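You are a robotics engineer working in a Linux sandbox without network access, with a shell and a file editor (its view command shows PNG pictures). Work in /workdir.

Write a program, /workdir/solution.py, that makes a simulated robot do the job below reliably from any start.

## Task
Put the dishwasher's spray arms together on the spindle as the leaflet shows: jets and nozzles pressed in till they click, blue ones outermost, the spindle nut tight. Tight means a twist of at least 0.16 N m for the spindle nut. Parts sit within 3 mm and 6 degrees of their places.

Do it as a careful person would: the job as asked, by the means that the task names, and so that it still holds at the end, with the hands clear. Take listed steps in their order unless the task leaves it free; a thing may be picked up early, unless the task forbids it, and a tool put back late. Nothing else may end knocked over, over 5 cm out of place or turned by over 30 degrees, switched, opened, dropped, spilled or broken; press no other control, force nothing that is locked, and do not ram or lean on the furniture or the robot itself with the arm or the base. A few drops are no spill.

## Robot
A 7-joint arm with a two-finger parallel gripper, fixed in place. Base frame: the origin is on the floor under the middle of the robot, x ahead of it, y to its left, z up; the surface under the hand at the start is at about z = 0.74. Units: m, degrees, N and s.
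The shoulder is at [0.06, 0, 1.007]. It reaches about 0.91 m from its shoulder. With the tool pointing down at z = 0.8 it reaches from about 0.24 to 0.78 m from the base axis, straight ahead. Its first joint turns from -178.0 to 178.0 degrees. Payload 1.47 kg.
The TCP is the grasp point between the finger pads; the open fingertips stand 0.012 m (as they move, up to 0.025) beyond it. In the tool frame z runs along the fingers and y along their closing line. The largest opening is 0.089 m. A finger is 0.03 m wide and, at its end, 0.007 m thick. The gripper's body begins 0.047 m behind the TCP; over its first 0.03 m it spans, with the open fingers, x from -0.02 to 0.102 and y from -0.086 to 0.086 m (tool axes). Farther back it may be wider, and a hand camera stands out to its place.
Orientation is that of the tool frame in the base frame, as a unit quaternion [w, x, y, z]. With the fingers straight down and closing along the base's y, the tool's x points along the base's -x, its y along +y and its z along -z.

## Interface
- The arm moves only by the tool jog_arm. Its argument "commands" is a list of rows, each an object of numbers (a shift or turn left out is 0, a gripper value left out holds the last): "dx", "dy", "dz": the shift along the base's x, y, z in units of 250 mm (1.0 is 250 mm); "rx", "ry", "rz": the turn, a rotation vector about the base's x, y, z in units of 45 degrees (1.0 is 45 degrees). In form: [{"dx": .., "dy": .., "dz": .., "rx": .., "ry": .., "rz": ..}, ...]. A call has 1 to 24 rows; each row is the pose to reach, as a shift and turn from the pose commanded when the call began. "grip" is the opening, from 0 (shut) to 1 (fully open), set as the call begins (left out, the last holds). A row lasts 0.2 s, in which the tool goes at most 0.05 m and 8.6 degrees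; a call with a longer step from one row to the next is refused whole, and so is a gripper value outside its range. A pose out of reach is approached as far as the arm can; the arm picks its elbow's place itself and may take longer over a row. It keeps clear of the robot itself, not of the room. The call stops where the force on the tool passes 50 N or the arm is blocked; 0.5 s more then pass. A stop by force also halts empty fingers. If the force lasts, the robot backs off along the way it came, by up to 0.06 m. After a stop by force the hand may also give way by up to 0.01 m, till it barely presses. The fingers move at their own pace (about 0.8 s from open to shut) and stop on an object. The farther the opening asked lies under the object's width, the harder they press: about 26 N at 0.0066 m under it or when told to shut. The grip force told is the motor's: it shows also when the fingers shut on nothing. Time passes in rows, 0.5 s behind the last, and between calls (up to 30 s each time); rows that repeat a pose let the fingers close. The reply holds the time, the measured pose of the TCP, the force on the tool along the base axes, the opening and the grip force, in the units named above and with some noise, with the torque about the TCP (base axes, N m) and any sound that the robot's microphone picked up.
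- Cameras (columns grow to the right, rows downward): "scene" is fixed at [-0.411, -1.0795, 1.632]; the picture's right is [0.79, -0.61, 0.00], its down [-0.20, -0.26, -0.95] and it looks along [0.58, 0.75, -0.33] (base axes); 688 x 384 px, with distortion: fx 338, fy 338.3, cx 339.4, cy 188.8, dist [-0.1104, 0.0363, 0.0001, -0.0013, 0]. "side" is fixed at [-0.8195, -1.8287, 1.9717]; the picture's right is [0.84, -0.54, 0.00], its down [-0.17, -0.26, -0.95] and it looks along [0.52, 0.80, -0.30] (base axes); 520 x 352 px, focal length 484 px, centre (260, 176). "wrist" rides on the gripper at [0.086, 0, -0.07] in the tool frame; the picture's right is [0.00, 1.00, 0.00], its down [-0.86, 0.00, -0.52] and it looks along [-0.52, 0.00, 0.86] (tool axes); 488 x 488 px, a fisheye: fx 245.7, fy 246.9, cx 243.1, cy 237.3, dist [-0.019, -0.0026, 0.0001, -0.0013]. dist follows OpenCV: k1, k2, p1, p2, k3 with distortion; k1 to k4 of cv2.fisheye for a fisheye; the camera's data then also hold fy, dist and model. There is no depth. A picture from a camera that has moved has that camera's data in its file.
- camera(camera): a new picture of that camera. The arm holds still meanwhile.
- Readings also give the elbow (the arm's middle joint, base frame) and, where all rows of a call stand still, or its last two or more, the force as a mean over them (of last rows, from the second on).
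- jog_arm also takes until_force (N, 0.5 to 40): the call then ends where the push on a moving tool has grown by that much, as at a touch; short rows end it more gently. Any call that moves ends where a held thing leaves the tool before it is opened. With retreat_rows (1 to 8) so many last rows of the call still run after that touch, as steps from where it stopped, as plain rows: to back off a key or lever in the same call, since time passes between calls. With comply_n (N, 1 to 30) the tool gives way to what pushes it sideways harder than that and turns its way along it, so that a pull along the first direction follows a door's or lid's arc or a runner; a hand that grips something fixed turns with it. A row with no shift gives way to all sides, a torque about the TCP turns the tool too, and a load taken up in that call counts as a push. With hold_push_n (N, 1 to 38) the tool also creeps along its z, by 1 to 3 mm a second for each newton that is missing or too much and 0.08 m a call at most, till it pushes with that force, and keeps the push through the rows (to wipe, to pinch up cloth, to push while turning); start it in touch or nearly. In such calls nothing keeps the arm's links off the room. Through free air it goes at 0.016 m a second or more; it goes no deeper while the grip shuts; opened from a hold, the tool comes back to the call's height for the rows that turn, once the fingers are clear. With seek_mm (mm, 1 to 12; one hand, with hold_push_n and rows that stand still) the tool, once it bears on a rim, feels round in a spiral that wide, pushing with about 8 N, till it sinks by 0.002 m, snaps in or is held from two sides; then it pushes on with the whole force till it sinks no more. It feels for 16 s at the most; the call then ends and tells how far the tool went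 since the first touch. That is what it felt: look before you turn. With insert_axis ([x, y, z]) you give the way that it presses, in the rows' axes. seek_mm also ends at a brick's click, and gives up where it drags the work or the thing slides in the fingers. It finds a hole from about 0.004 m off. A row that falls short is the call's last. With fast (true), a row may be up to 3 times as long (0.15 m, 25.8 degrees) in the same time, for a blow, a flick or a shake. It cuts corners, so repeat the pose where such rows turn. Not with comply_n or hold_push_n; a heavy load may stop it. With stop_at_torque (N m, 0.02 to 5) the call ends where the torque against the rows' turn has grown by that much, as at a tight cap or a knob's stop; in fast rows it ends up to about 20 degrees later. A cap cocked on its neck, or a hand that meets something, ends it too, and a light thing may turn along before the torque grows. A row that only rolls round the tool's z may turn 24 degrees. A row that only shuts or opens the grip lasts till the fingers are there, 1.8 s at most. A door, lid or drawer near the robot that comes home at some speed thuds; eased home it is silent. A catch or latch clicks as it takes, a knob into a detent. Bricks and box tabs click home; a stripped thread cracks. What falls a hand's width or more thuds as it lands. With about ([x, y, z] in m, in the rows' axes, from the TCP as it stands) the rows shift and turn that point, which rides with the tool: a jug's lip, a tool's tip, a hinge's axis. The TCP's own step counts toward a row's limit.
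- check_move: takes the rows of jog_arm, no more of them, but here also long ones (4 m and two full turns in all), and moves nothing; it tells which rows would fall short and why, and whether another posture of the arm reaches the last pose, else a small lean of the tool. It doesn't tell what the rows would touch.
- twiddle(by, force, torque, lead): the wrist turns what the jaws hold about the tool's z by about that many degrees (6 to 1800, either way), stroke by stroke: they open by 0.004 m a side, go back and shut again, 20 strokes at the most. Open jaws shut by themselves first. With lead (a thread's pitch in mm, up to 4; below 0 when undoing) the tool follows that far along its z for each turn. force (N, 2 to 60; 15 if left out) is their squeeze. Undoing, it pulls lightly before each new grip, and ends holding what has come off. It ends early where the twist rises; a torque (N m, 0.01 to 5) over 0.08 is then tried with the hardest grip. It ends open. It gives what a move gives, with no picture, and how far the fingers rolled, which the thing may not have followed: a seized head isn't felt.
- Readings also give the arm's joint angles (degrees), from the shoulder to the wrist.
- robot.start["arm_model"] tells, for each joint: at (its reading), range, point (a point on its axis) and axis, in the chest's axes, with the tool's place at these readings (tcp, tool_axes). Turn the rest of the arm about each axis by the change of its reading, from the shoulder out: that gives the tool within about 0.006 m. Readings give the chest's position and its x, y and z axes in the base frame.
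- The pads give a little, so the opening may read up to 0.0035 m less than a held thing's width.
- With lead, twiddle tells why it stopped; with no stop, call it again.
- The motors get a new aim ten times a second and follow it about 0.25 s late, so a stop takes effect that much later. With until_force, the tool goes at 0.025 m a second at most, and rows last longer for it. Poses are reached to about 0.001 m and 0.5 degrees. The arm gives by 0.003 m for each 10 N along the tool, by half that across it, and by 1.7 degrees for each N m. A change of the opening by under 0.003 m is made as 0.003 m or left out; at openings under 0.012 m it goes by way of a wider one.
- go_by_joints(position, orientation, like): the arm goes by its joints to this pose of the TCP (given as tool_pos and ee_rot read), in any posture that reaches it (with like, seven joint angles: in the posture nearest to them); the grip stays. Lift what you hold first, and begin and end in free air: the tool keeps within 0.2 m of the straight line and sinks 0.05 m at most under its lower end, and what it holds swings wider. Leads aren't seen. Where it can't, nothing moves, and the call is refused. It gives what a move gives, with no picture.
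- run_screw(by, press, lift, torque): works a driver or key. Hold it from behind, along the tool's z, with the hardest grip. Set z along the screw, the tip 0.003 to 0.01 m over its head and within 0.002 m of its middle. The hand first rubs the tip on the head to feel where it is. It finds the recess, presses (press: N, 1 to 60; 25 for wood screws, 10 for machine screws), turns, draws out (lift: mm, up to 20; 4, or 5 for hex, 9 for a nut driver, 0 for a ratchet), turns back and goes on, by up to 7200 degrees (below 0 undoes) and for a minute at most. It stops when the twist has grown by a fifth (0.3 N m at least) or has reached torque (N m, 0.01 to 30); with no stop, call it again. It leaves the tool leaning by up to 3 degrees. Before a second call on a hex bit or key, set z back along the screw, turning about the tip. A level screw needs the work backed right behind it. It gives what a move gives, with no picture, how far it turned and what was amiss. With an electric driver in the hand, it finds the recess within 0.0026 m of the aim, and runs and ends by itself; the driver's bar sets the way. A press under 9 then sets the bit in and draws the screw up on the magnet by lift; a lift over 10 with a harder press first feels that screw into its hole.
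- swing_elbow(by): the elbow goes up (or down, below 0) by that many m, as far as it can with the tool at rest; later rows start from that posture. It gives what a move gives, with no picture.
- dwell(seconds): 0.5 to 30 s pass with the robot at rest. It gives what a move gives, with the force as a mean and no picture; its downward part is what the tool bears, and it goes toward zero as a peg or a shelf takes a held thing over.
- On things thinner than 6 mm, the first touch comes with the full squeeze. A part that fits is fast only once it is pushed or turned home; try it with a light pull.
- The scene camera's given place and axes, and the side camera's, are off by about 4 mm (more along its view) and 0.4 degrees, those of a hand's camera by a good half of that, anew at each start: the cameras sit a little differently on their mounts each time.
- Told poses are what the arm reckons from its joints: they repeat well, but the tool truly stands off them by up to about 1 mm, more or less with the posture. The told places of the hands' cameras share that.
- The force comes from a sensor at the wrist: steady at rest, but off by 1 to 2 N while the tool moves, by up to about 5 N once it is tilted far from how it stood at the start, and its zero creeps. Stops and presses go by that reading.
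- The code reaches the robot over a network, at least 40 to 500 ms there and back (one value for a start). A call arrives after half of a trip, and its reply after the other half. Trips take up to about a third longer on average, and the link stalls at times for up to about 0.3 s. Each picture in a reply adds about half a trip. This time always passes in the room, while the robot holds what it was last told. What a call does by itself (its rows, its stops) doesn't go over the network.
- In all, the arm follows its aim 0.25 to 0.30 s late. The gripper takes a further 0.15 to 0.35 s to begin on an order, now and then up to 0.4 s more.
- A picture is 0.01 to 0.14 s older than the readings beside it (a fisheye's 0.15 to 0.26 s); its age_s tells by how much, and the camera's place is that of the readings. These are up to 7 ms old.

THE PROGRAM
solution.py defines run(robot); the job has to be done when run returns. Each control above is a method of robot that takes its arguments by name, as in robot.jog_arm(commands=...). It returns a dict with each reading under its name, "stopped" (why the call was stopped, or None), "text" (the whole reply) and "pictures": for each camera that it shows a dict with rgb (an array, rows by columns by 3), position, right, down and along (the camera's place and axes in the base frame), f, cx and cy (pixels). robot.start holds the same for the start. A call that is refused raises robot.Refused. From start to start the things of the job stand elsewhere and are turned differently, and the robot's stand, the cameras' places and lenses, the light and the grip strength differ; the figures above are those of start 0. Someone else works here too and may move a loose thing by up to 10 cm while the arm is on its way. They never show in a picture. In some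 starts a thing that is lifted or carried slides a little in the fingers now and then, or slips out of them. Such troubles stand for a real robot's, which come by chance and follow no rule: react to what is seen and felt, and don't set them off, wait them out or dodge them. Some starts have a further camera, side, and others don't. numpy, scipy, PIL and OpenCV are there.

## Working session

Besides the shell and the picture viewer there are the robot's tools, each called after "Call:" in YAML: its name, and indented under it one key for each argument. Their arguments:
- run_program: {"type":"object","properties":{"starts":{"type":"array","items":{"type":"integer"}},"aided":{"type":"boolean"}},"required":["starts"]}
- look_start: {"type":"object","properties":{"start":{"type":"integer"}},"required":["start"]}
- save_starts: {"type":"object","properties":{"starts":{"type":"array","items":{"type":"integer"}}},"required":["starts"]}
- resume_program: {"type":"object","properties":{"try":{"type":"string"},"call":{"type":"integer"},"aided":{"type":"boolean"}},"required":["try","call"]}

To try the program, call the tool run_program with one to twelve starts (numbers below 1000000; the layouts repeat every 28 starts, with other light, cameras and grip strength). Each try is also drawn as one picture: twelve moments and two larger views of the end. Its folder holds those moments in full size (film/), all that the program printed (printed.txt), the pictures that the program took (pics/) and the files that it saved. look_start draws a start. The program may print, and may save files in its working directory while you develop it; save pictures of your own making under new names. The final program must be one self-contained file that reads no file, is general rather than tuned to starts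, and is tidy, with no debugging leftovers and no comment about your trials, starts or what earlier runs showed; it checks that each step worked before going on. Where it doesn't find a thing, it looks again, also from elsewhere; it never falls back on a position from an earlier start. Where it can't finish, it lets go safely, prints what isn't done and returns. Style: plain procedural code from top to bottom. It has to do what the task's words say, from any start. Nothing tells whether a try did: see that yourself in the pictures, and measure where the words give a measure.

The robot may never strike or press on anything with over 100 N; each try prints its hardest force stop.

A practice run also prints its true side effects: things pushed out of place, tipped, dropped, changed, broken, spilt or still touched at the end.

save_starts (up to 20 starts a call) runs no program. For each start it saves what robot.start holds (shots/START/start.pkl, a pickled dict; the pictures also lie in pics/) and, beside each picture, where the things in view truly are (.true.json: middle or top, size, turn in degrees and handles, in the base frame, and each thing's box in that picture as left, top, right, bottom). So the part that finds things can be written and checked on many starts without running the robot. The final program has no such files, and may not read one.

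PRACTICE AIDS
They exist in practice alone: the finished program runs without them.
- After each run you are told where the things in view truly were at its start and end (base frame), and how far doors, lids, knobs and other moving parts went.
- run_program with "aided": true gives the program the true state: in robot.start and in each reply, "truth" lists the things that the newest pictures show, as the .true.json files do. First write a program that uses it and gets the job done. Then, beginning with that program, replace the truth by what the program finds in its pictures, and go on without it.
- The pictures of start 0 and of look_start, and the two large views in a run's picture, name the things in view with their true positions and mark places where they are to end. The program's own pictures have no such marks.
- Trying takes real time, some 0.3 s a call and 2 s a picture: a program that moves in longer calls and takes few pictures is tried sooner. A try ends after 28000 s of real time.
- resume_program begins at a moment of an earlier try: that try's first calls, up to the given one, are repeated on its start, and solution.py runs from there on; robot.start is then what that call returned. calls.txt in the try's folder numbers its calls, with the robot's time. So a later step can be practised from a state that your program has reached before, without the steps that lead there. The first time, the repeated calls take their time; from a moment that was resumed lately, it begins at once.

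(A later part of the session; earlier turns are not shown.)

View /workdir/tmp/mont0.png

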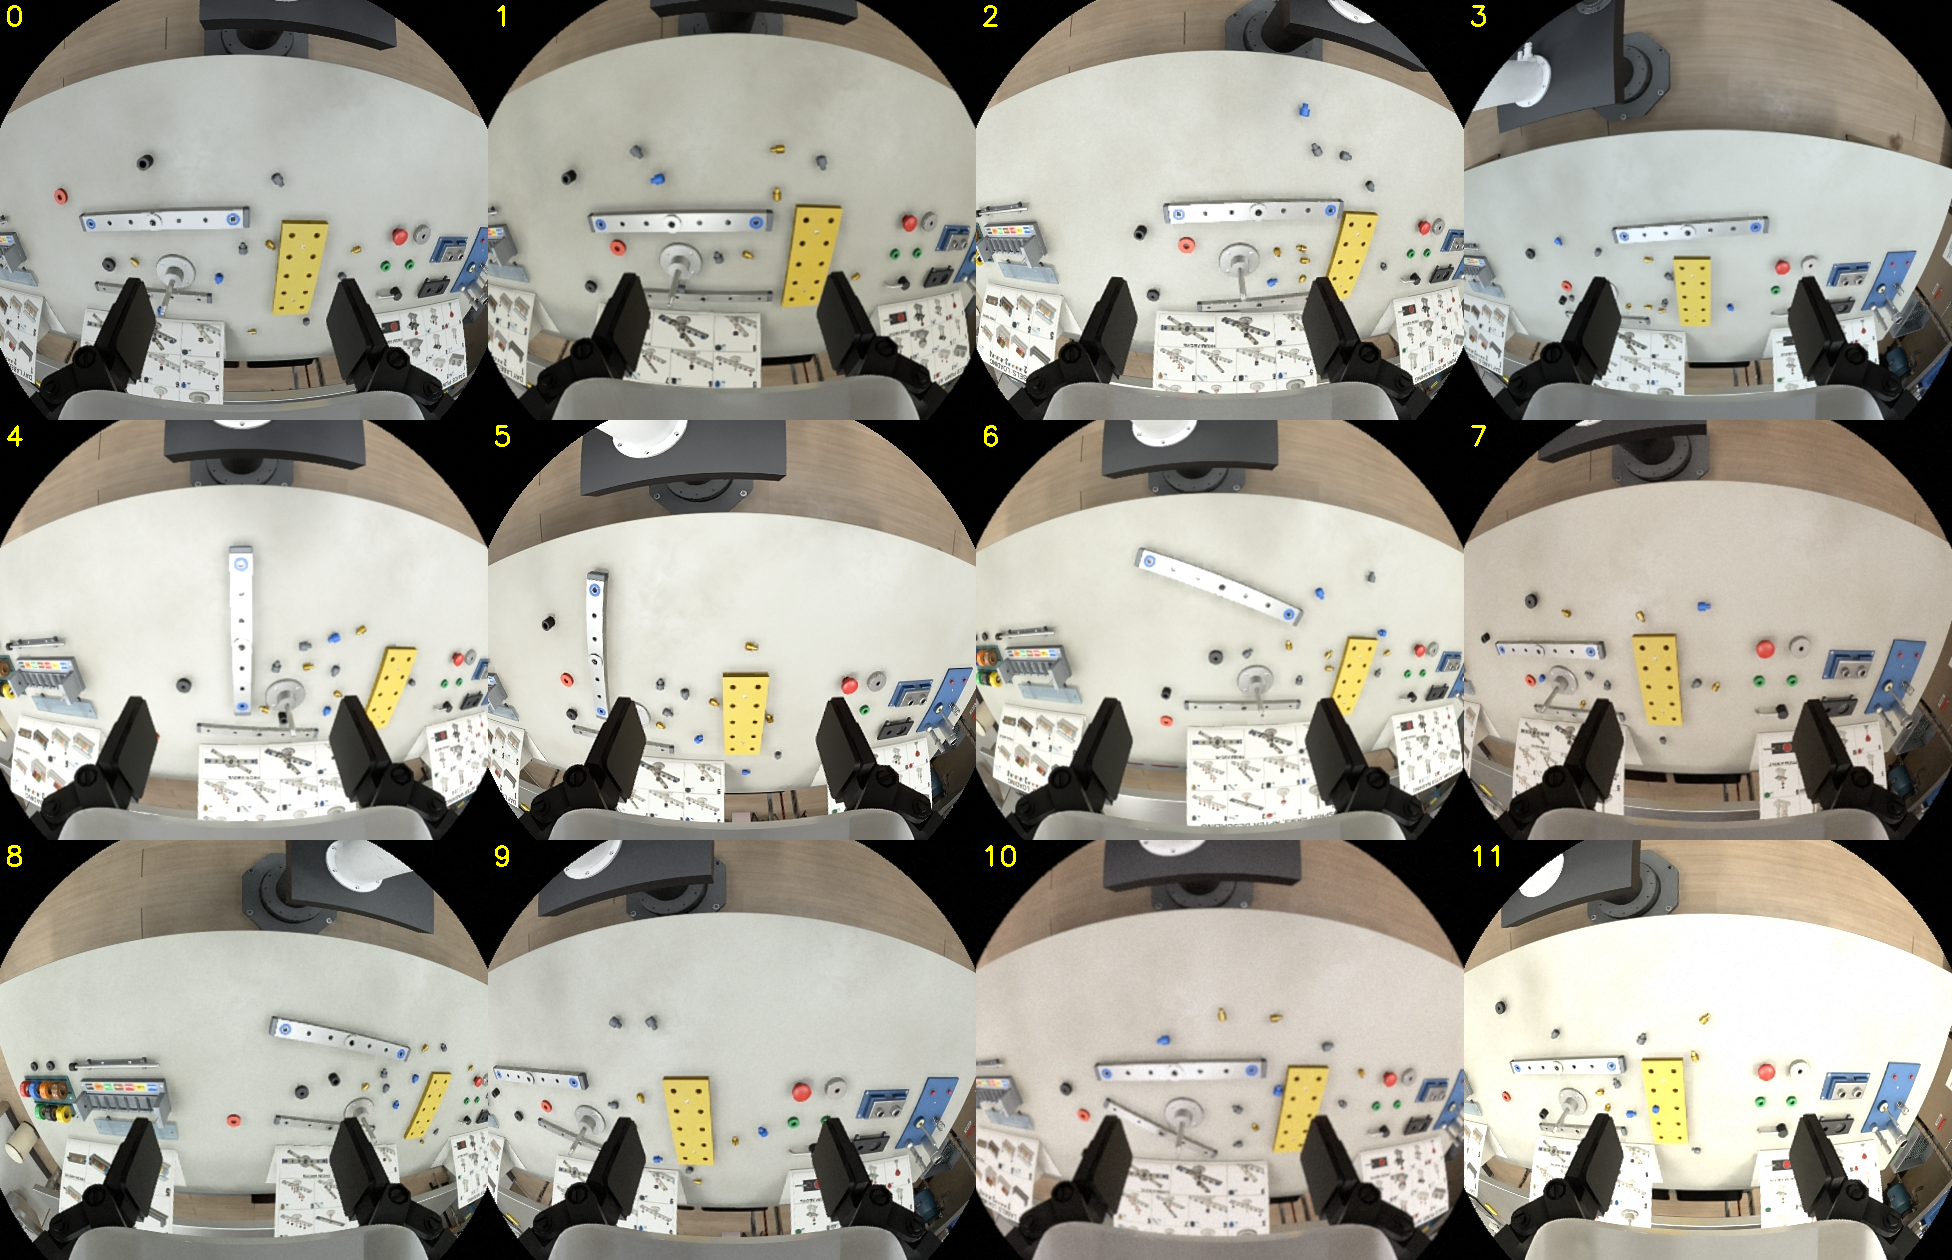

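View /workdir/tmp/mont12.png

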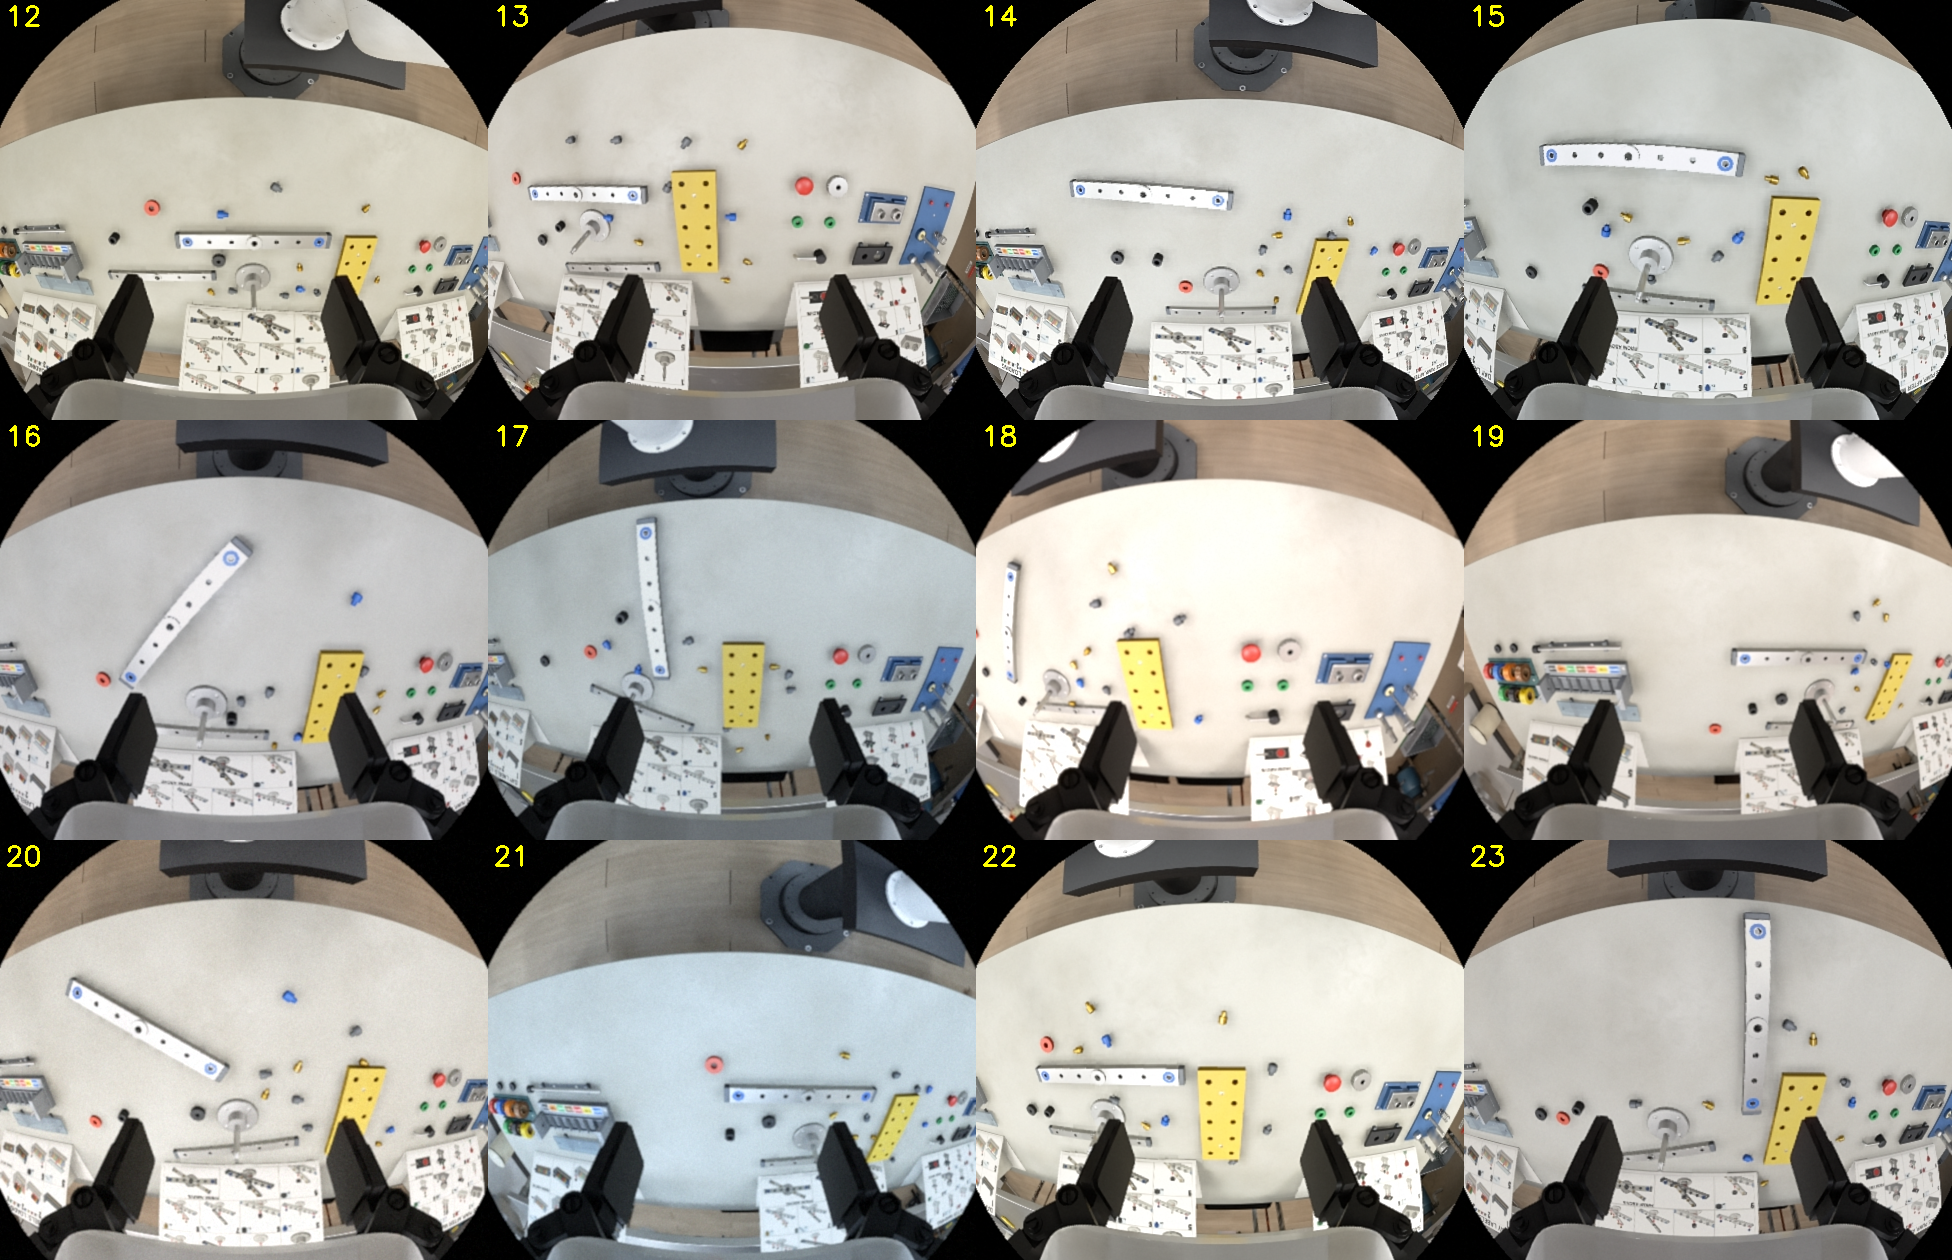

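```bash
cd /workdir; python3 - <<'E'
import re,collections,numpy as np
d=collections.defaultdict(list);cur=None;cnt={}
for l in open('tmp/all.txt'):
    if not l.startswith(' '): cur=int(l.split()[0]);cnt[cur]=collections.Counter();continue
    m=re.match(r'\s+(.*?) \[(.*?)\] \[(.*?)\] (\S+) (\S+)',l)
    c=eval(m[2]);d[m[1]].append((cur,c,eval(m[3]),float(m[4]),float(m[5])));cnt[cur][m[1]]+=1
for k,v in d.items():
    c=np.array([x[1] for x in v]); r=np.hypot(c[:,0]-.06,c[:,1])
    print(k,len(v),c.min(0),c.max(0),'r',r.min().round(3),r.max().round(3),set(x[2] for x in v),collections.Counter(x[4] for x in v))
for k in ['wide wash arm','narrow rinse arm']:
    for x in d[k]: print(k,x[0],x[1],x[3])
for k,v in d.items():
    for x in v:
        if 'jet' in k or 'nozzle' in k:
            if x[4]!=90: print(k,x)
E
```

```text
bearing ring 28 [ 0.445 -0.454  0.745] [ 0.795 -0.033  0.745] r 0.459 0.802 {(0.036, 0.036, 0.01)} Counter({0.0: 28})
blue drive jet 51 [ 0.33  -0.235  0.749] [0.874 0.515 0.758] r 0.289 0.833 {(0.018, 0.018, 0.024)} Counter({90.0: 50, 0.0: 1})
brass rinse nozzle 87 [ 0.378 -0.298  0.747] [0.866 0.557 0.748] r 0.338 0.827 {(0.015, 0.015, 0.023)} Counter({90.0: 87})
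grey wash jet 102 [ 0.342 -0.29   0.749] [0.897 0.549 0.751] r 0.282 0.851 {(0.018, 0.018, 0.024)} Counter({90.0: 101, 107.0: 1})
narrow rinse arm 28 [ 0.646 -0.351  0.749] [0.81  0.17  0.749] r 0.634 0.766 {(0.31, 0.026, 0.018)} Counter({0.0: 28})
spacer sleeve 28 [ 0.4   -0.482  0.752] [0.81  0.095 0.752] r 0.408 0.817 {(0.024, 0.024, 0.024)} Counter({0.0: 28})
spindle nut 28 [ 0.364 -0.593  0.749] [0.752 0.098 0.749] r 0.345 0.807 {(0.032, 0.032, 0.018)} Counter({0.0: 28})
wide wash arm 28 [ 0.415 -0.273  0.752] [0.603 0.355 0.752] r 0.372 0.574 {(0.36, 0.038, 0.024)} Counter({0.0: 28})
lock collar 2 [0.55  0.415 0.749] [0.6   0.465 0.749] r 0.676 0.681 {(0.047, 0.047, 0.017)} Counter({0.0: 2})
red knob 7 [0.55  0.335 0.754] [0.6   0.485 0.754] r 0.623 0.689 {(0.038, 0.038, 0.029)} Counter({0.0: 7})
portion ring 1 [0.64  0.385 0.746] [0.64  0.385 0.746] r 0.696 0.696 {(0.026, 0.026, 0.012)} Counter({0.0: 1})
wide wash arm 0 (0.519, -0.226, 0.752) -89.0
wide wash arm 1 (0.554, -0.107, 0.752) -90.0
wide wash arm 2 (0.525, -0.176, 0.752) 93.0
wide wash arm 3 (0.448, 0.355, 0.752) 94.0
wide wash arm 4 (0.517, -0.001, 0.752) 0.0
wide wash arm 5 (0.487, -0.146, 0.752) -14.0
wide wash arm 6 (0.415, 0.111, 0.752) -112.0
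wide wash arm 7 (0.603, -0.186, 0.752) -92.0
wide wash arm 8 (0.446, 0.014, 0.752) 81.0
wide wash arm 9 (0.52, -0.249, 0.752) -94.0
wide wash arm 10 (0.532, -0.011, 0.752) -89.0
wide wash arm 11 (0.535, -0.005, 0.752) -90.0
wide wash arm 12 (0.535, -0.105, 0.752) -90.0
wide wash arm 13 (0.557, -0.124, 0.752) -95.0
wide wash arm 14 (0.461, -0.262, 0.752) -97.0
wide wash arm 15 (0.451, -0.166, 0.752) -97.0
wide wash arm 16 (0.468, -0.15, 0.752) 136.0
wide wash arm 17 (0.438, -0.027, 0.752) 179.0
wide wash arm 18 (0.485, -0.21, 0.752) 153.0
wide wash arm 19 (0.533, -0.077, 0.752) -90.0
wide wash arm 20 (0.443, -0.178, 0.752) 57.0
wide wash arm 21 (0.514, -0.191, 0.752) -91.0
wide wash arm 22 (0.536, -0.09, 0.752) -91.0
wide wash arm 23 (0.433, 0.105, 0.752) 3.0
wide wash arm 24 (0.429, -0.262, 0.752) -5.0
wide wash arm 25 (0.489, 0.087, 0.752) 0.0
wide wash arm 26 (0.449, -0.273, 0.752) 99.0
wide wash arm 27 (0.449, -0.115, 0.752) -113.0
narrow rinse arm 0 (0.717, -0.284, 0.749) -93.0
narrow rinse arm 1 (0.744, -0.064, 0.749) -91.0
narrow rinse arm 2 (0.777, -0.149, 0.749) -85.0
narrow rinse arm 3 (0.771, 0.063, 0.749) 91.0
narrow rinse arm 4 (0.764, 0.04, 0.749) 85.0
narrow rinse arm 5 (0.749, -0.173, 0.749) 82.0
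narrow rinse arm 6 (0.728, 0.17, 0.749) -90.0
narrow rinse arm 7 (0.81, -0.155, 0.749) -90.0
narrow rinse arm 8 (0.694, 0.015, 0.749) 80.0
narrow rinse arm 9 (0.728, -0.167, 0.749) -111.0
narrow rinse arm 10 (0.702, -0.064, 0.749) 57.0
narrow rinse arm 11 (0.747, -0.018, 0.749) -88.0
narrow rinse arm 12 (0.646, -0.351, 0.749) 92.0
narrow rinse arm 13 (0.776, -0.099, 0.749) -87.0
narrow rinse arm 14 (0.81, -0.105, 0.749) -90.0
narrow rinse arm 15 (0.763, -0.183, 0.749) 83.0
narrow rinse arm 16 (0.74, -0.123, 0.749) -93.0
narrow rinse arm 17 (0.723, -0.112, 0.749) 65.0
narrow rinse arm 18 (0.731, -0.066, 0.749) -88.0
narrow rinse arm 19 (0.775, 0.012, 0.749) -95.0
narrow rinse arm 20 (0.75, -0.014, 0.749) -81.0
narrow rinse arm 21 (0.74, -0.12, 0.749) -88.0
narrow rinse arm 22 (0.721, -0.164, 0.749) -92.0
narrow rinse arm 23 (0.745, -0.106, 0.749) 103.0
narrow rinse arm 24 (0.719, -0.217, 0.749) -115.0
narrow rinse arm 25 (0.718, -0.159, 0.749) -104.0
narrow rinse arm 26 (0.79, -0.056, 0.749) -90.0
narrow rinse arm 27 (0.748, -0.03, 0.749) -90.0
blue drive jet (11, (0.65, 0.235, 0.758), (0.018, 0.018, 0.024), -127.0, 0.0)
grey wash jet (15, (0.701, -0.16, 0.751), (0.018, 0.018, 0.024), -39.0, 107.0)
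```

```bash
cd /workdir; cat > lib0.py <<'E'
import numpy as np, cv2, pickle, time
from scipy.spatial.transform import Rotation as Rot
S={}
def q2R(q): return Rot.from_quat([q[1],q[2],q[3],q[0]]).as_matrix()
def R2q(R):
    q=Rot.from_matrix(R).as_quat(); return [float(q[3]),float(q[0]),float(q[1]),float(q[2])]
DOWN=np.diag([-1.,1.,-1.])
def rz(d): return Rot.from_euler('z',d,degrees=True).as_matrix()
def ry(d): return Rot.from_euler('y',d,degrees=True).as_matrix()
def rx(d): return Rot.from_euler('x',d,degrees=True).as_matrix()
def init(robot):
    S['r']=robot; S['last']=robot.start; S['p']=np.array(robot.start['tool_pos']); S['R']=q2R(robot.start['ee_rot']); S['n']=0
def sync():
    S['p']=np.array(S['last']['tool_pos']); S['R']=q2R(S['last']['ee_rot'])
def rows_to(p,R,step=0.045,ang=8.0):
    d=np.array(p)-S['p']; rv=Rot.from_matrix(R@S['R'].T).as_rotvec(degrees=True)
    n=int(max(1,np.ceil(np.linalg.norm(d)/step),np.ceil(np.linalg.norm(rv)/ang)))
    return d,rv,n
def row(d,rv): return dict(dx=float(d[0]*4),dy=float(d[1]*4),dz=float(d[2]*4),rx=float(rv[0]/45),ry=float(rv[1]/45),rz=float(rv[2]/45))
def move(p,R=None,step=0.045,ang=8.0,hold=0,verbose=False,**kw):
    if R is None: R=S['R']
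    while True:
        d,rv,n=rows_to(p,R,step,ang)
        m=min(n,24-hold)
        rows=[row(d*(i+1)/n,rv*(i+1)/n) for i in range(m)]
        rows+=[rows[-1]]*hold
        r=S['r'].jog_arm(commands=rows,**kw); S['last']=r
        if verbose: print(r['text'])
        S['p']=S['p']+d*m/n; S['R']=Rot.from_rotvec(rv*m/n,degrees=True).as_matrix()@S['R']
        if r['stopped']:
            print('STOP',r['stopped'],r['tool_pos'],r['wrist_force']); sync(); return r
        if m==n: return r
def pic(name,cam='wrist'):
    r=S['r'].camera(camera=cam)
    pickle.dump(r,open(f'{name}.pkl','wb'))
    return r
E
cat > p.py <<'E'
def run(robot):
    init(robot)
    r=move([0.5,-0.15,1.05],DOWN,verbose=True); print(r.keys(), list(r['pictures']))
    for i,(p,t) in enumerate([([0.66,-0.16,1.05],35),([0.74,-0.16,1.02],40),([0.78,-0.24,1.0],40),([0.78,-0.08,1.0],40),([0.77,-0.24,0.92],40),([0.77,-0.08,0.92],40)]):
        r=move(p,ry(-t)@DOWN,verbose=True)
        r=pic(f'leaf{i}'); print(r['text'])
    move([0.6,-0.1,1.0],DOWN)
    for i,p in enumerate([[0.6,-0.2,0.95],[0.5,-0.2,0.86],[0.62,0.08,0.86],[0.45,0.0,0.8],[0.58,-0.03,0.8]]):
        r=move([p[0],p[1],max(S['p'][2],p[2])],DOWN); r=move(p,DOWN); pic(f'part{i}')
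    move([0.5,0,1.0])
E
cat lib0.py p.py > solution.py
```

```text
(no output)
```

Call:
run_program:
  starts: [0]
  aided: true

```text
start 0: the program ran to its end; ended at 36 s after 30 calls; force stops 0; side effects: none; picture: runs/004_start0/film.png
truly, at the start (base frame, m): bearing ring middle [0.459, -0.454, 0.745], turned 16.0 degrees; wide wash arm middle [0.519, -0.226, 0.752], turned -89.0 degrees; spacer sleeve middle [0.407, -0.228, 0.752], turned 156.0 degrees; narrow rinse arm middle [0.717, -0.284, 0.749], turned -93.0 degrees; blue drive jet middle [0.664, -0.11, 0.749], turned -27.0 degrees; grey wash jet middle [0.583, -0.058, 0.749], turned -177.0 degrees; grey wash jet middle [0.664, 0.171, 0.749], turned 47.0 degrees; grey wash jet middle [0.445, 0.002, 0.749], turned 37.0 degrees; grey wash jet middle [0.819, 0.11, 0.749], turned 9.0 degrees; brass rinse nozzle middle [0.623, -0.298, 0.747], turned -172.0 degrees; brass rinse nozzle middle [0.591, 0.185, 0.747], turned -63.0 degrees; brass rinse nozzle middle [0.578, -0.003, 0.747], turned 42.0 degrees; spindle nut middle [0.631, -0.366, 0.749], turned 73.0 degrees
truly, at the end (base frame, m): bearing ring middle [0.459, -0.454, 0.745], turned 16.0 degrees; wide wash arm middle [0.519, -0.226, 0.752], turned -89.0 degrees; spacer sleeve middle [0.407, -0.228, 0.752], turned 156.0 degrees; narrow rinse arm middle [0.717, -0.284, 0.749], turned -93.0 degrees; blue drive jet middle [0.664, -0.11, 0.749], turned -27.0 degrees; grey wash jet middle [0.583, -0.058, 0.749], turned -177.0 degrees; grey wash jet middle [0.664, 0.171, 0.749], turned 47.0 degrees; grey wash jet middle [0.445, 0.002, 0.749], turned 37.0 degrees; grey wash jet middle [0.819, 0.11, 0.749],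 turned 9.0 degrees; brass rinse nozzle middle [0.623, -0.298, 0.747], turned -172.0 degrees; brass rinse nozzle middle [0.853, -0.033, 0.747], turned -65.0 degrees; brass rinse nozzle middle [0.591, 0.185, 0.747], turned -63.0 degrees; brass rinse nozzle middle [0.578, -0.003, 0.747], turned 42.0 degrees; spindle nut middle [0.631, -0.366, 0.749], turned 73.0 degrees; red knob middle [0.55, 0.285, 0.754], turned -90.0 degrees; portion ring middle [0.64, 0.285, 0.746], turned -90.0 degrees
0.06, -0.03, -0.02]
width: 0.0888
grip_force: 0.1
joint angles: [-125.2, -42.2, 86.4, 105.2, 72.1, 59.6, 121.8]
elbow: [0.2152, 0.129, 1.226]
joints allow a turn about the tool's z of: [50.0, -320.0]
chest position: [-0.0002, -0.0, 1.007]
chest axes: [[1.0, 0.0, -0.0001], [0.0, 1.0, 0.0], [0.0001, 0.0, 1.0]]
taken
time_s: 4.8
tool_pos: [0.739, -0.1604, 1.0208]
ee_rot: [0.34, 0.001, 0.941, 0.0]
wrist_force: [-0.5, 0.4, 0.1]
moment: [-0.08, -0.04, -0.05]
width: 0.0888
grip_force: 0.1
joint angles: [-139.5, -48.0, 100.9, 93.3, 81.5, 54.2, 121.6]
elbow: [0.2641, 0.1071, 1.1961]
joints allow a turn about the tool's z of: [50.0, -300.0]
chest position: [-0.0003, -0.0, 1.007]
chest axes: [[1.0, 0.0, 0.0001], [0.0, 1.0, 0.0], [-0.0001, 0.0, 1.0]]
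taken
time_s: 6.5
tool_pos: [0.7798, -0.2395, 1.0001]
ee_rot: [0.34, 0.0, 0.941, 0.001]
wrist_force: [-0.3, 0.3, -0.1]
moment: [-0.03, -0.05, -0.01]
width: 0.0888
grip_force: 0.1
joint angles: [-160.1, -55.7, 108.9, 75.6, 85.4, 58.7, 120.9]
elbow: [0.3131, 0.0391, 1.158]
joints allow a turn about the tool's z of: [50.0, -300.0]
chest position: [-0.0002, -0.0, 1.007]
chest axes: [[1.0, 0.0, 0.0], [0.0, 1.0, 0.0], [0.0, 0.0, 1.0]]
taken
time_s: 8.6
tool_pos: [0.7798, -0.0791, 1.0005]
ee_rot: [0.341, 0.0, 0.94, 0.0]
wrist_force: [-0.2, 0.8, -0.1]
moment: [-0.08, -0.03, -0.07]
width: 0.0888
grip_force: 0.1
joint angles: [-135.4, -53.8, 103.2, 88.7, 82.5, 50.3, 130.4]
elbow: [0.2689, 0.135, 1.1711]
joints allow a turn about the tool's z of: [40.0, -310.0]
chest position: [-0.0002, 0.0001, 1.007]
chest axes: [[1.0, 0.0001, 0.0], [-0.0001, 1.0, 0.0], [0.0, 0.0, 1.0]]
taken
time_s: 10.7
tool_pos: [0.7699, -0.2399, 0.9198]
ee_rot: [0.34, 0.0, 0.94, 0.0]
wrist_force: [-0.3, 0.5, 0.0]
moment: [-0.07, -0.02, -0.06]
width: 0.0888
grip_force: 0.1
joint angles: [-158.3, -59.4, 112.5, 82.9, 93.4, 53.3, 112.4]
elbow: [0.3219, 0.0521, 1.139]
joints allow a turn about the tool's z of: [60.0, -290.0]
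chest position: [-0.0002, -0.0001, 1.007]
chest axes: [[1.0, -0.0002, 0.0], [0.0002, 1.0, 0.0], [0.0, 0.0, 1.0]]
taken
time_s: 13.4
tool_pos: [0.7702, -0.0797, 0.9196]
ee_rot: [0.34, -0.001, 0.94, 0.0]
wrist_force: [0.0, 0.6, -0.1]
moment: [-0.06, 0.0, -0.06]
width: 0.0888
grip_force: 0.0
joint angles: [-135.3, -56.9, 109.2, 94.6, 91.6, 43.9, 121.8]
elbow: [0.2761, 0.1442, 1.1521]
joints allow a turn about the tool's z of: [50.0, -300.0]
chest position: [-0.0002, -0.0, 1.007]
chest axes: [[1.0, 0.0, 0.0], [0.0, 1.0, 0.0], [0.0, 0.0, 1.0]]
taken
```

```bash
cd /workdir; ls runs/004_start0 runs/004_start0/pics; head -40 runs/004_start0/printed.txt; cat runs/004_start0/calls.txt | head -40; python3 - <<'E'
import pickle,cv2,numpy as np
ims=[pickle.load(open(f'runs/004_start0/leaf{i}.pkl','rb'))['pictures']['wrist']['rgb'][::-1,::-1,::-1] for i in range(6)]
cv2.imwrite('tmp/a.png',np.vstack([np.hstack(ims[:3]),np.hstack(ims[3:])]))
ims=[pickle.load(open(f'runs/004_start0/part{i}.pkl','rb'))['pictures']['wrist']['rgb'][:,:,::-1] for i in range(5)]
ims.append(ims[0])
cv2.imwrite('tmp/b.png',np.vstack([np.hstack(ims[:3]),np.hstack(ims[3:])]))
E
```

```text
runs/004_start0:
calls.txt
film
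film.png
leaf0.pkl
leaf1.pkl
leaf2.pkl
leaf3.pkl
leaf4.pkl
leaf5.pkl
part0.pkl
part1.pkl
part2.pkl
part3.pkl
part4.pkl
pics
printed.txt
solution.py

runs/004_start0/pics:
000_scene.json
000_scene.png
000_side.json
000_side.png
000_wrist.json
000_wrist.png
003_wrist.json
003_wrist.png
005_wrist.json
005_wrist.png
008_wrist.json
008_wrist.png
010_wrist.json
010_wrist.png
013_wrist.json
013_wrist.png
015_wrist.json
015_wrist.png
020_wrist.json
020_wrist.png
024_wrist.json
024_wrist.png
027_wrist.json
027_wrist.png
031_wrist.json
031_wrist.png
035_wrist.json
035_wrist.png
time_s: 1.5
tool_pos: [0.4997, -0.1495, 1.0504]
ee_rot: [-0.002, 0.0, 1.0, 0.001]
wrist_force: [-0.1, 0.2, 0.3]
moment: [-0.02, -0.01, 0.0]
width: 0.0888
grip_force: 0.0
joint angles: [-119.7, -43.8, 73.1, 103.3, 41.4, 91.9, 128.9]
elbow: [0.199, 0.142, 1.2289]
joints allow a turn about the tool's z of: [60.0, -330.0]
chest position: [-0.0002, -0.0, 1.007]
chest axes: [[1.0, 0.0, 0.0], [0.0, 1.0, 0.0], [0.0, 0.0, 1.0]]
dict_keys(['stopped', 'text', 'time_s', 'tool_pos', 'ee_rot', 'wrist_force', 'moment', 'width', 'grip_force', 'joint angles', 'elbow', "joints allow a turn about the tool's z of", 'chest position', 'chest axes', 'truth', 'pictures']) []
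time_s: 3.3
tool_pos: [0.6598, -0.1602, 1.0506]
ee_rot: [0.3, 0.001, 0.954, -0.002]
wrist_force: [-0.3, 0.4, 0.4]
moment: [-0.06, -0.03, -0.02]
width: 0.0888
grip_force: 0.1
joint angles: [-125.2, -42.2, 86.4, 105.2, 72.1, 59.6, 121.8]
elbow: [0.2152, 0.129, 1.226]
joints allow a turn about the tool's z of: [50.0, -320.0]
chest position: [-0.0002, -0.0, 1.007]
chest axes: [[1.0, 0.0, -0.0001], [0.0, 1.0, 0.0], [0.0001, 0.0, 1.0]]
taken
time_s: 4.8
tool_pos: [0.739, -0.1604, 1.0208]
ee_rot: [0.34, 0.001, 0.941, 0.0]
wrist_force: [-0.5, 0.4, 0.1]
moment: [-0.08, -0.04, -0.05]
width: 0.0888
grip_force: 0.1
joint angles: [-139.5, -48.0, 100.9, 93.3, 81.5, 54.2, 121.6]
elbow: [0.2641, 0.1071, 1.1961]
joints allow a turn about the tool's z of: [50.0, -300.0]
chest position: [-0.0003, -0.0, 1.007]
chest axes: [[1.0, 0.0, 0.0001], [0.0, 1.0, 0.0], [-0.0001, 0.0, 1.0]]
taken
time_s: 6.5
1 1.5 s jog_arm
2 3.3 s jog_arm
3 3.5 s camera
4 4.8 s jog_arm
5 5.0 s camera
6 6.5 s jog_arm
7 6.8 s camera
8 8.6 s jog_arm
9 8.8 s camera
10 10.7 s jog_arm
11 10.9 s camera
12 13.4 s jog_arm
13 13.6 s camera
14 16.5 s jog_arm
15 18.7 s jog_arm
16 20.7 s jog_arm
17 20.9 s camera
18 22.4 s jog_arm
19 23.7 s jog_arm
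20 23.9 s camera
21 26.2 s jog_arm
22 27.2 s jog_arm
23 27.4 s camera
24 29.4 s jog_arm
25 30.6 s jog_arm
26 30.9 s camera
27 32.3 s jog_arm
28 33.3 s jog_arm
29 33.5 s camera
30 35.4 s jog_arm
```

View /workdir/tmp/a.png

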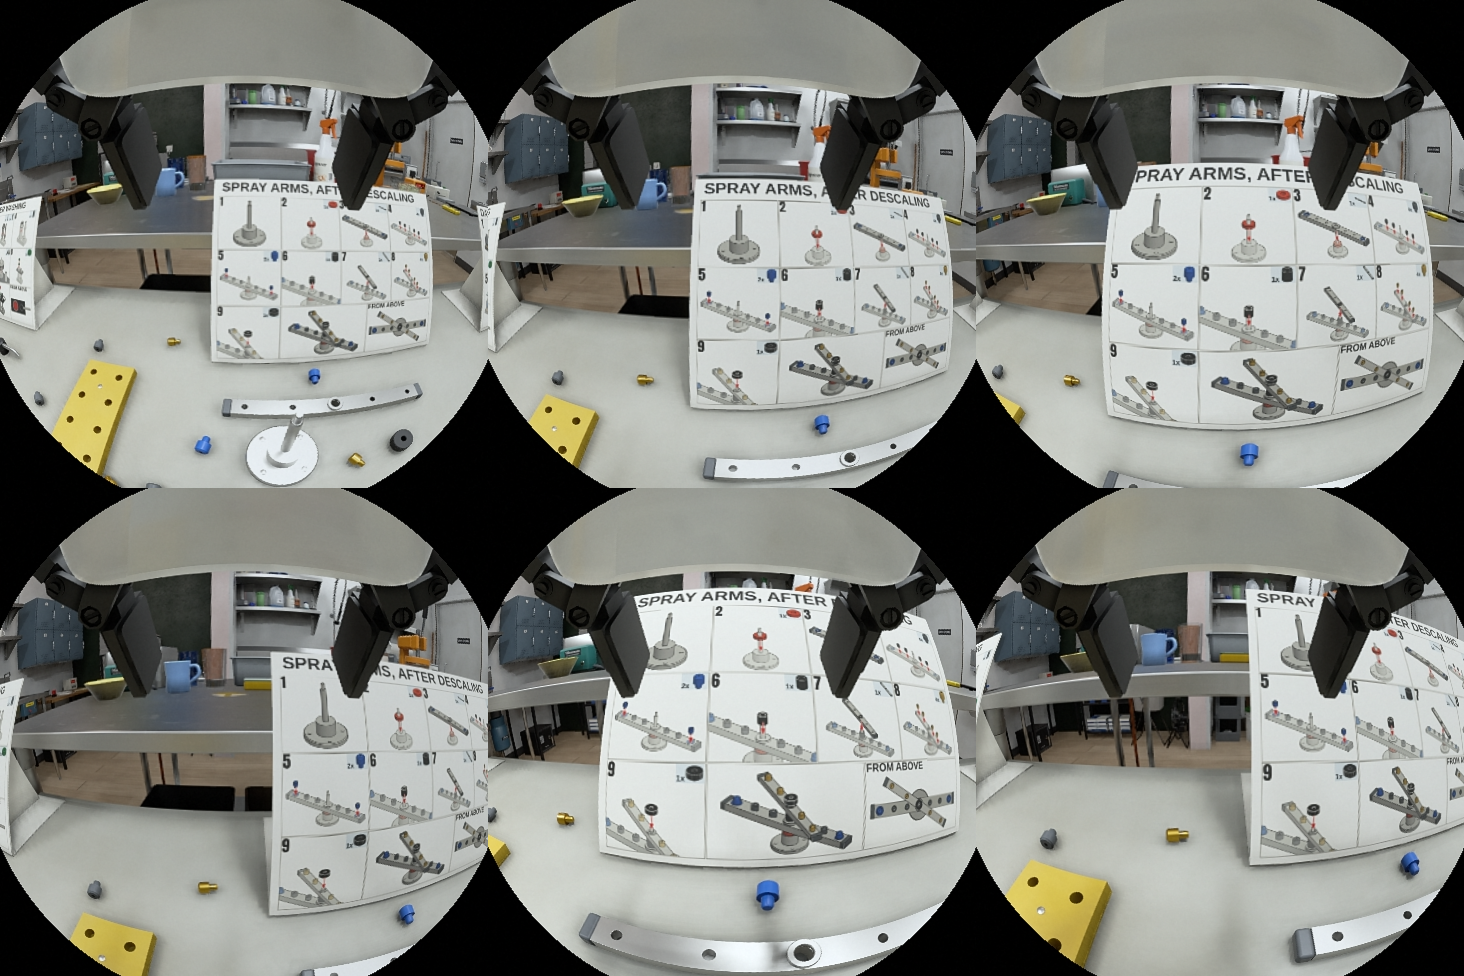

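View /workdir/tmp/b.png

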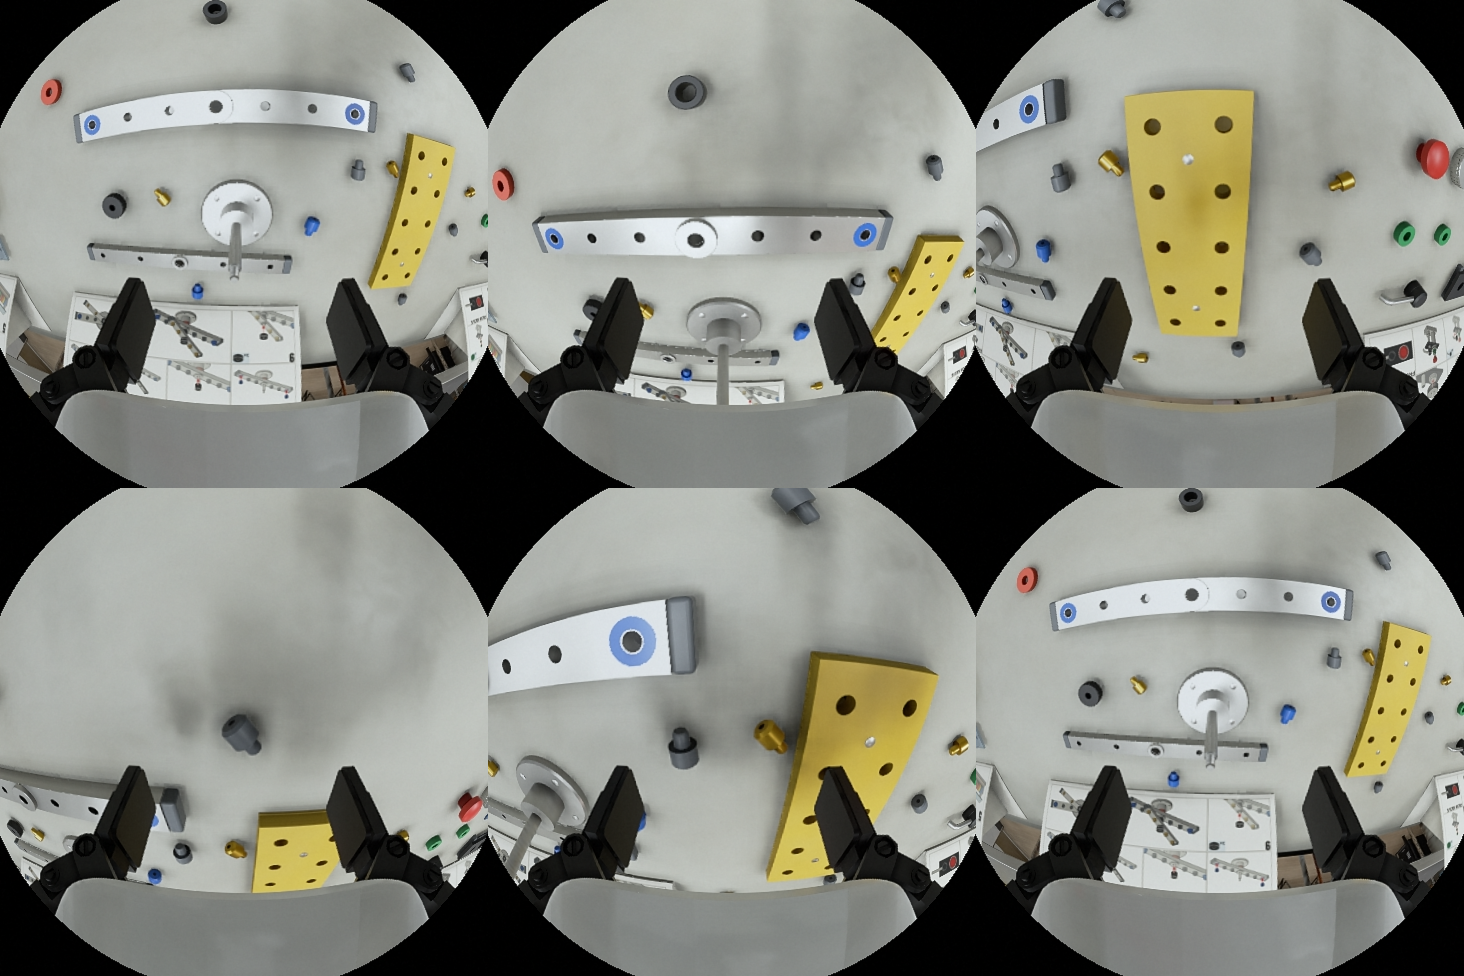

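View /workdir/runs/004_start0/film.png

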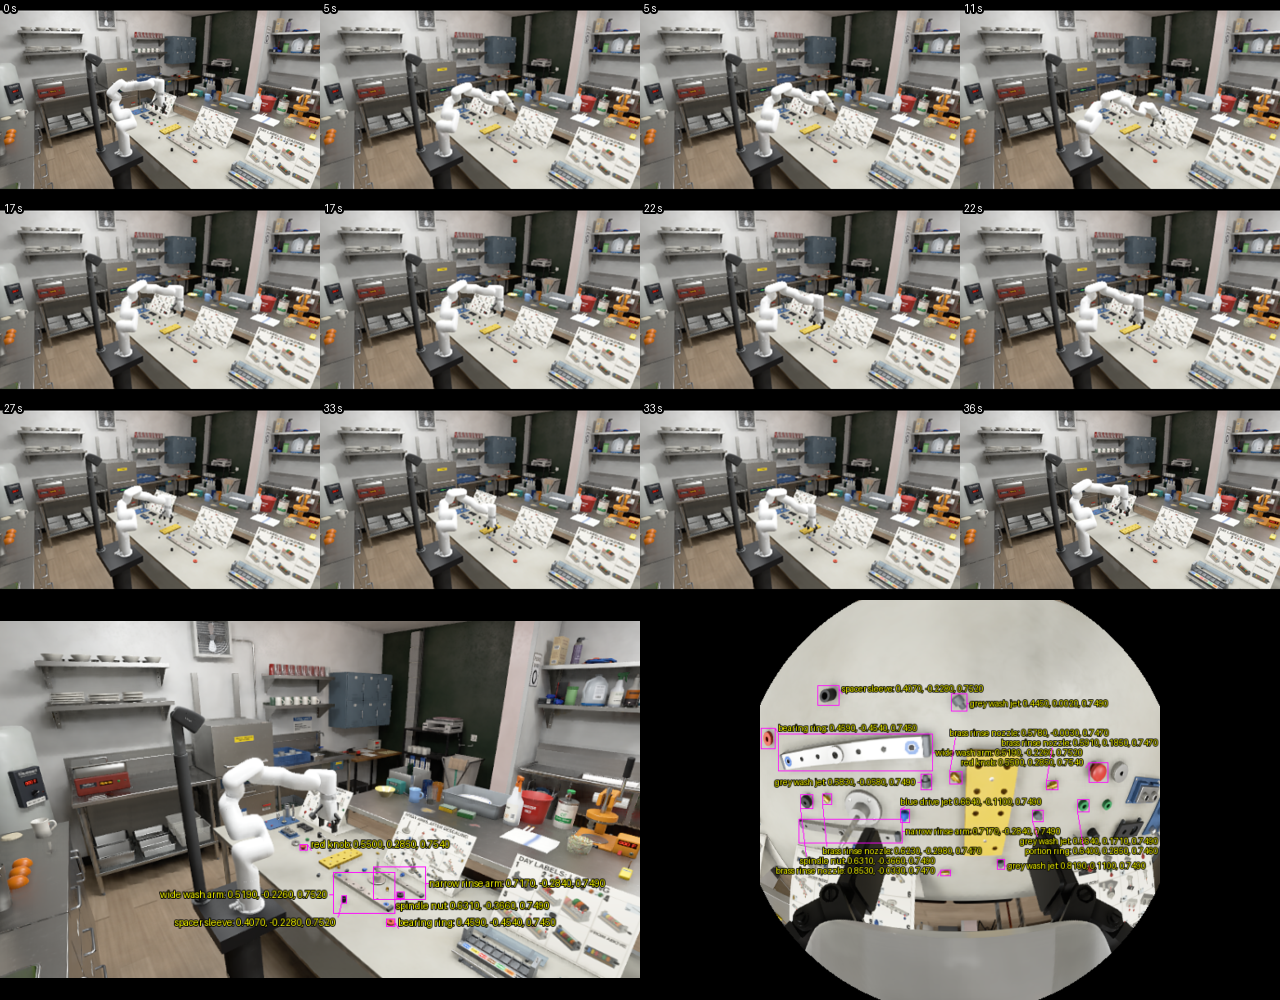

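```bash
cd /workdir; cat > vis0.py <<'E'
import numpy as np, cv2, pickle
def project(c,P):
    P=np.asarray(P,float); d=P-c['position']
    x=d@c['right'];y=d@c['down'];z=d@c['along']
    r=np.hypot(x,y)+1e-12; t=np.arctan2(r,z); k=c['dist']
    td=t*(1+k[0]*t**2+k[1]*t**4+k[2]*t**6+k[3]*t**8)
    return np.stack([c['cx']+c['f']*td*x/r,c['cy']+c['fy']*td*y/r],-1)
def ray(c,uv):
    uv=np.asarray(uv,float); x=(uv[...,0]-c['cx'])/c['f'];y=(uv[...,1]-c['cy'])/c['fy']; td=np.hypot(x,y)+1e-12;t=td.copy();k=c['dist']
    for _ in range(8): t=td/(1+k[0]*t**2+k[1]*t**4+k[2]*t**6+k[3]*t**8)
    s=np.sin(t)/td
    return (x*s)[...,None]*c['right']+(y*s)[...,None]*c['down']+np.cos(t)[...,None]*c['along']
def onz(c,uv,z):
    d=ray(c,uv); return c['position']+d*((z-c['position'][2])/d[...,2])[...,None]
def plane(c,o,a,b,w,h):
    u,v=np.meshgrid(np.arange(w),np.arange(h)); P=np.array(o)+u[...,None]*np.array(a)+v[...,None]*np.array(b)
    m=project(c,P).astype(np.float32); return cv2.remap(c['rgb'],m[...,0],m[...,1],cv2.INTER_CUBIC)
def tri(cs,uvs):
    A=np.zeros((3,3));b=np.zeros(3)
    for c,uv in zip(cs,uvs):
        d=ray(c,uv);M=np.eye(3)-np.outer(d,d);A+=M;b+=M@c['position']
    return np.linalg.solve(A,b)
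def load(f): return pickle.load(open(f,'rb'))['pictures']['wrist']
E
python3 - <<'E'
from vis0 import *
cs=[load(f'runs/004_start0/leaf{i}.pkl') for i in range(6)]
def U(x,y): return np.array([487-x%488,487-y%488])
print('BL',tri([cs[0],cs[1],cs[2],cs[3],cs[4],cs[5]],[U(211,361),U(691,407),U(1107,415),U(269,913),U(599,852),U(1251,864)]))
print('TL',tri([cs[0],cs[1],cs[3],cs[5]],[U(215,180),U(695,178),U(272,652),U(1247,589)]))
print('BR',tri([cs[0],cs[1],cs[2],cs[4]],[U(427,344),U(947,372),U(1424,395),U(956,833)]))
im=cs[4]['rgb'][::-1,::-1,::-1]
cv2.imwrite('tmp/a.png',cv2.resize(im[90:400,90:488],None,fx=4,fy=4,interpolation=cv2.INTER_CUBIC))
im=cs[2]['rgb'][::-1,::-1,::-1]
cv2.imwrite('tmp/b.png',cv2.resize(im[150:440,110:470],None,fx=4,fy=4,interpolation=cv2.INTER_CUBIC))
E
```

```text
BL [ 0.80981059 -0.10824672  0.7471823 ]
TL [ 0.95729433 -0.11286264  1.00393493]
BR [ 0.79008236 -0.50855128  0.75384706]
```

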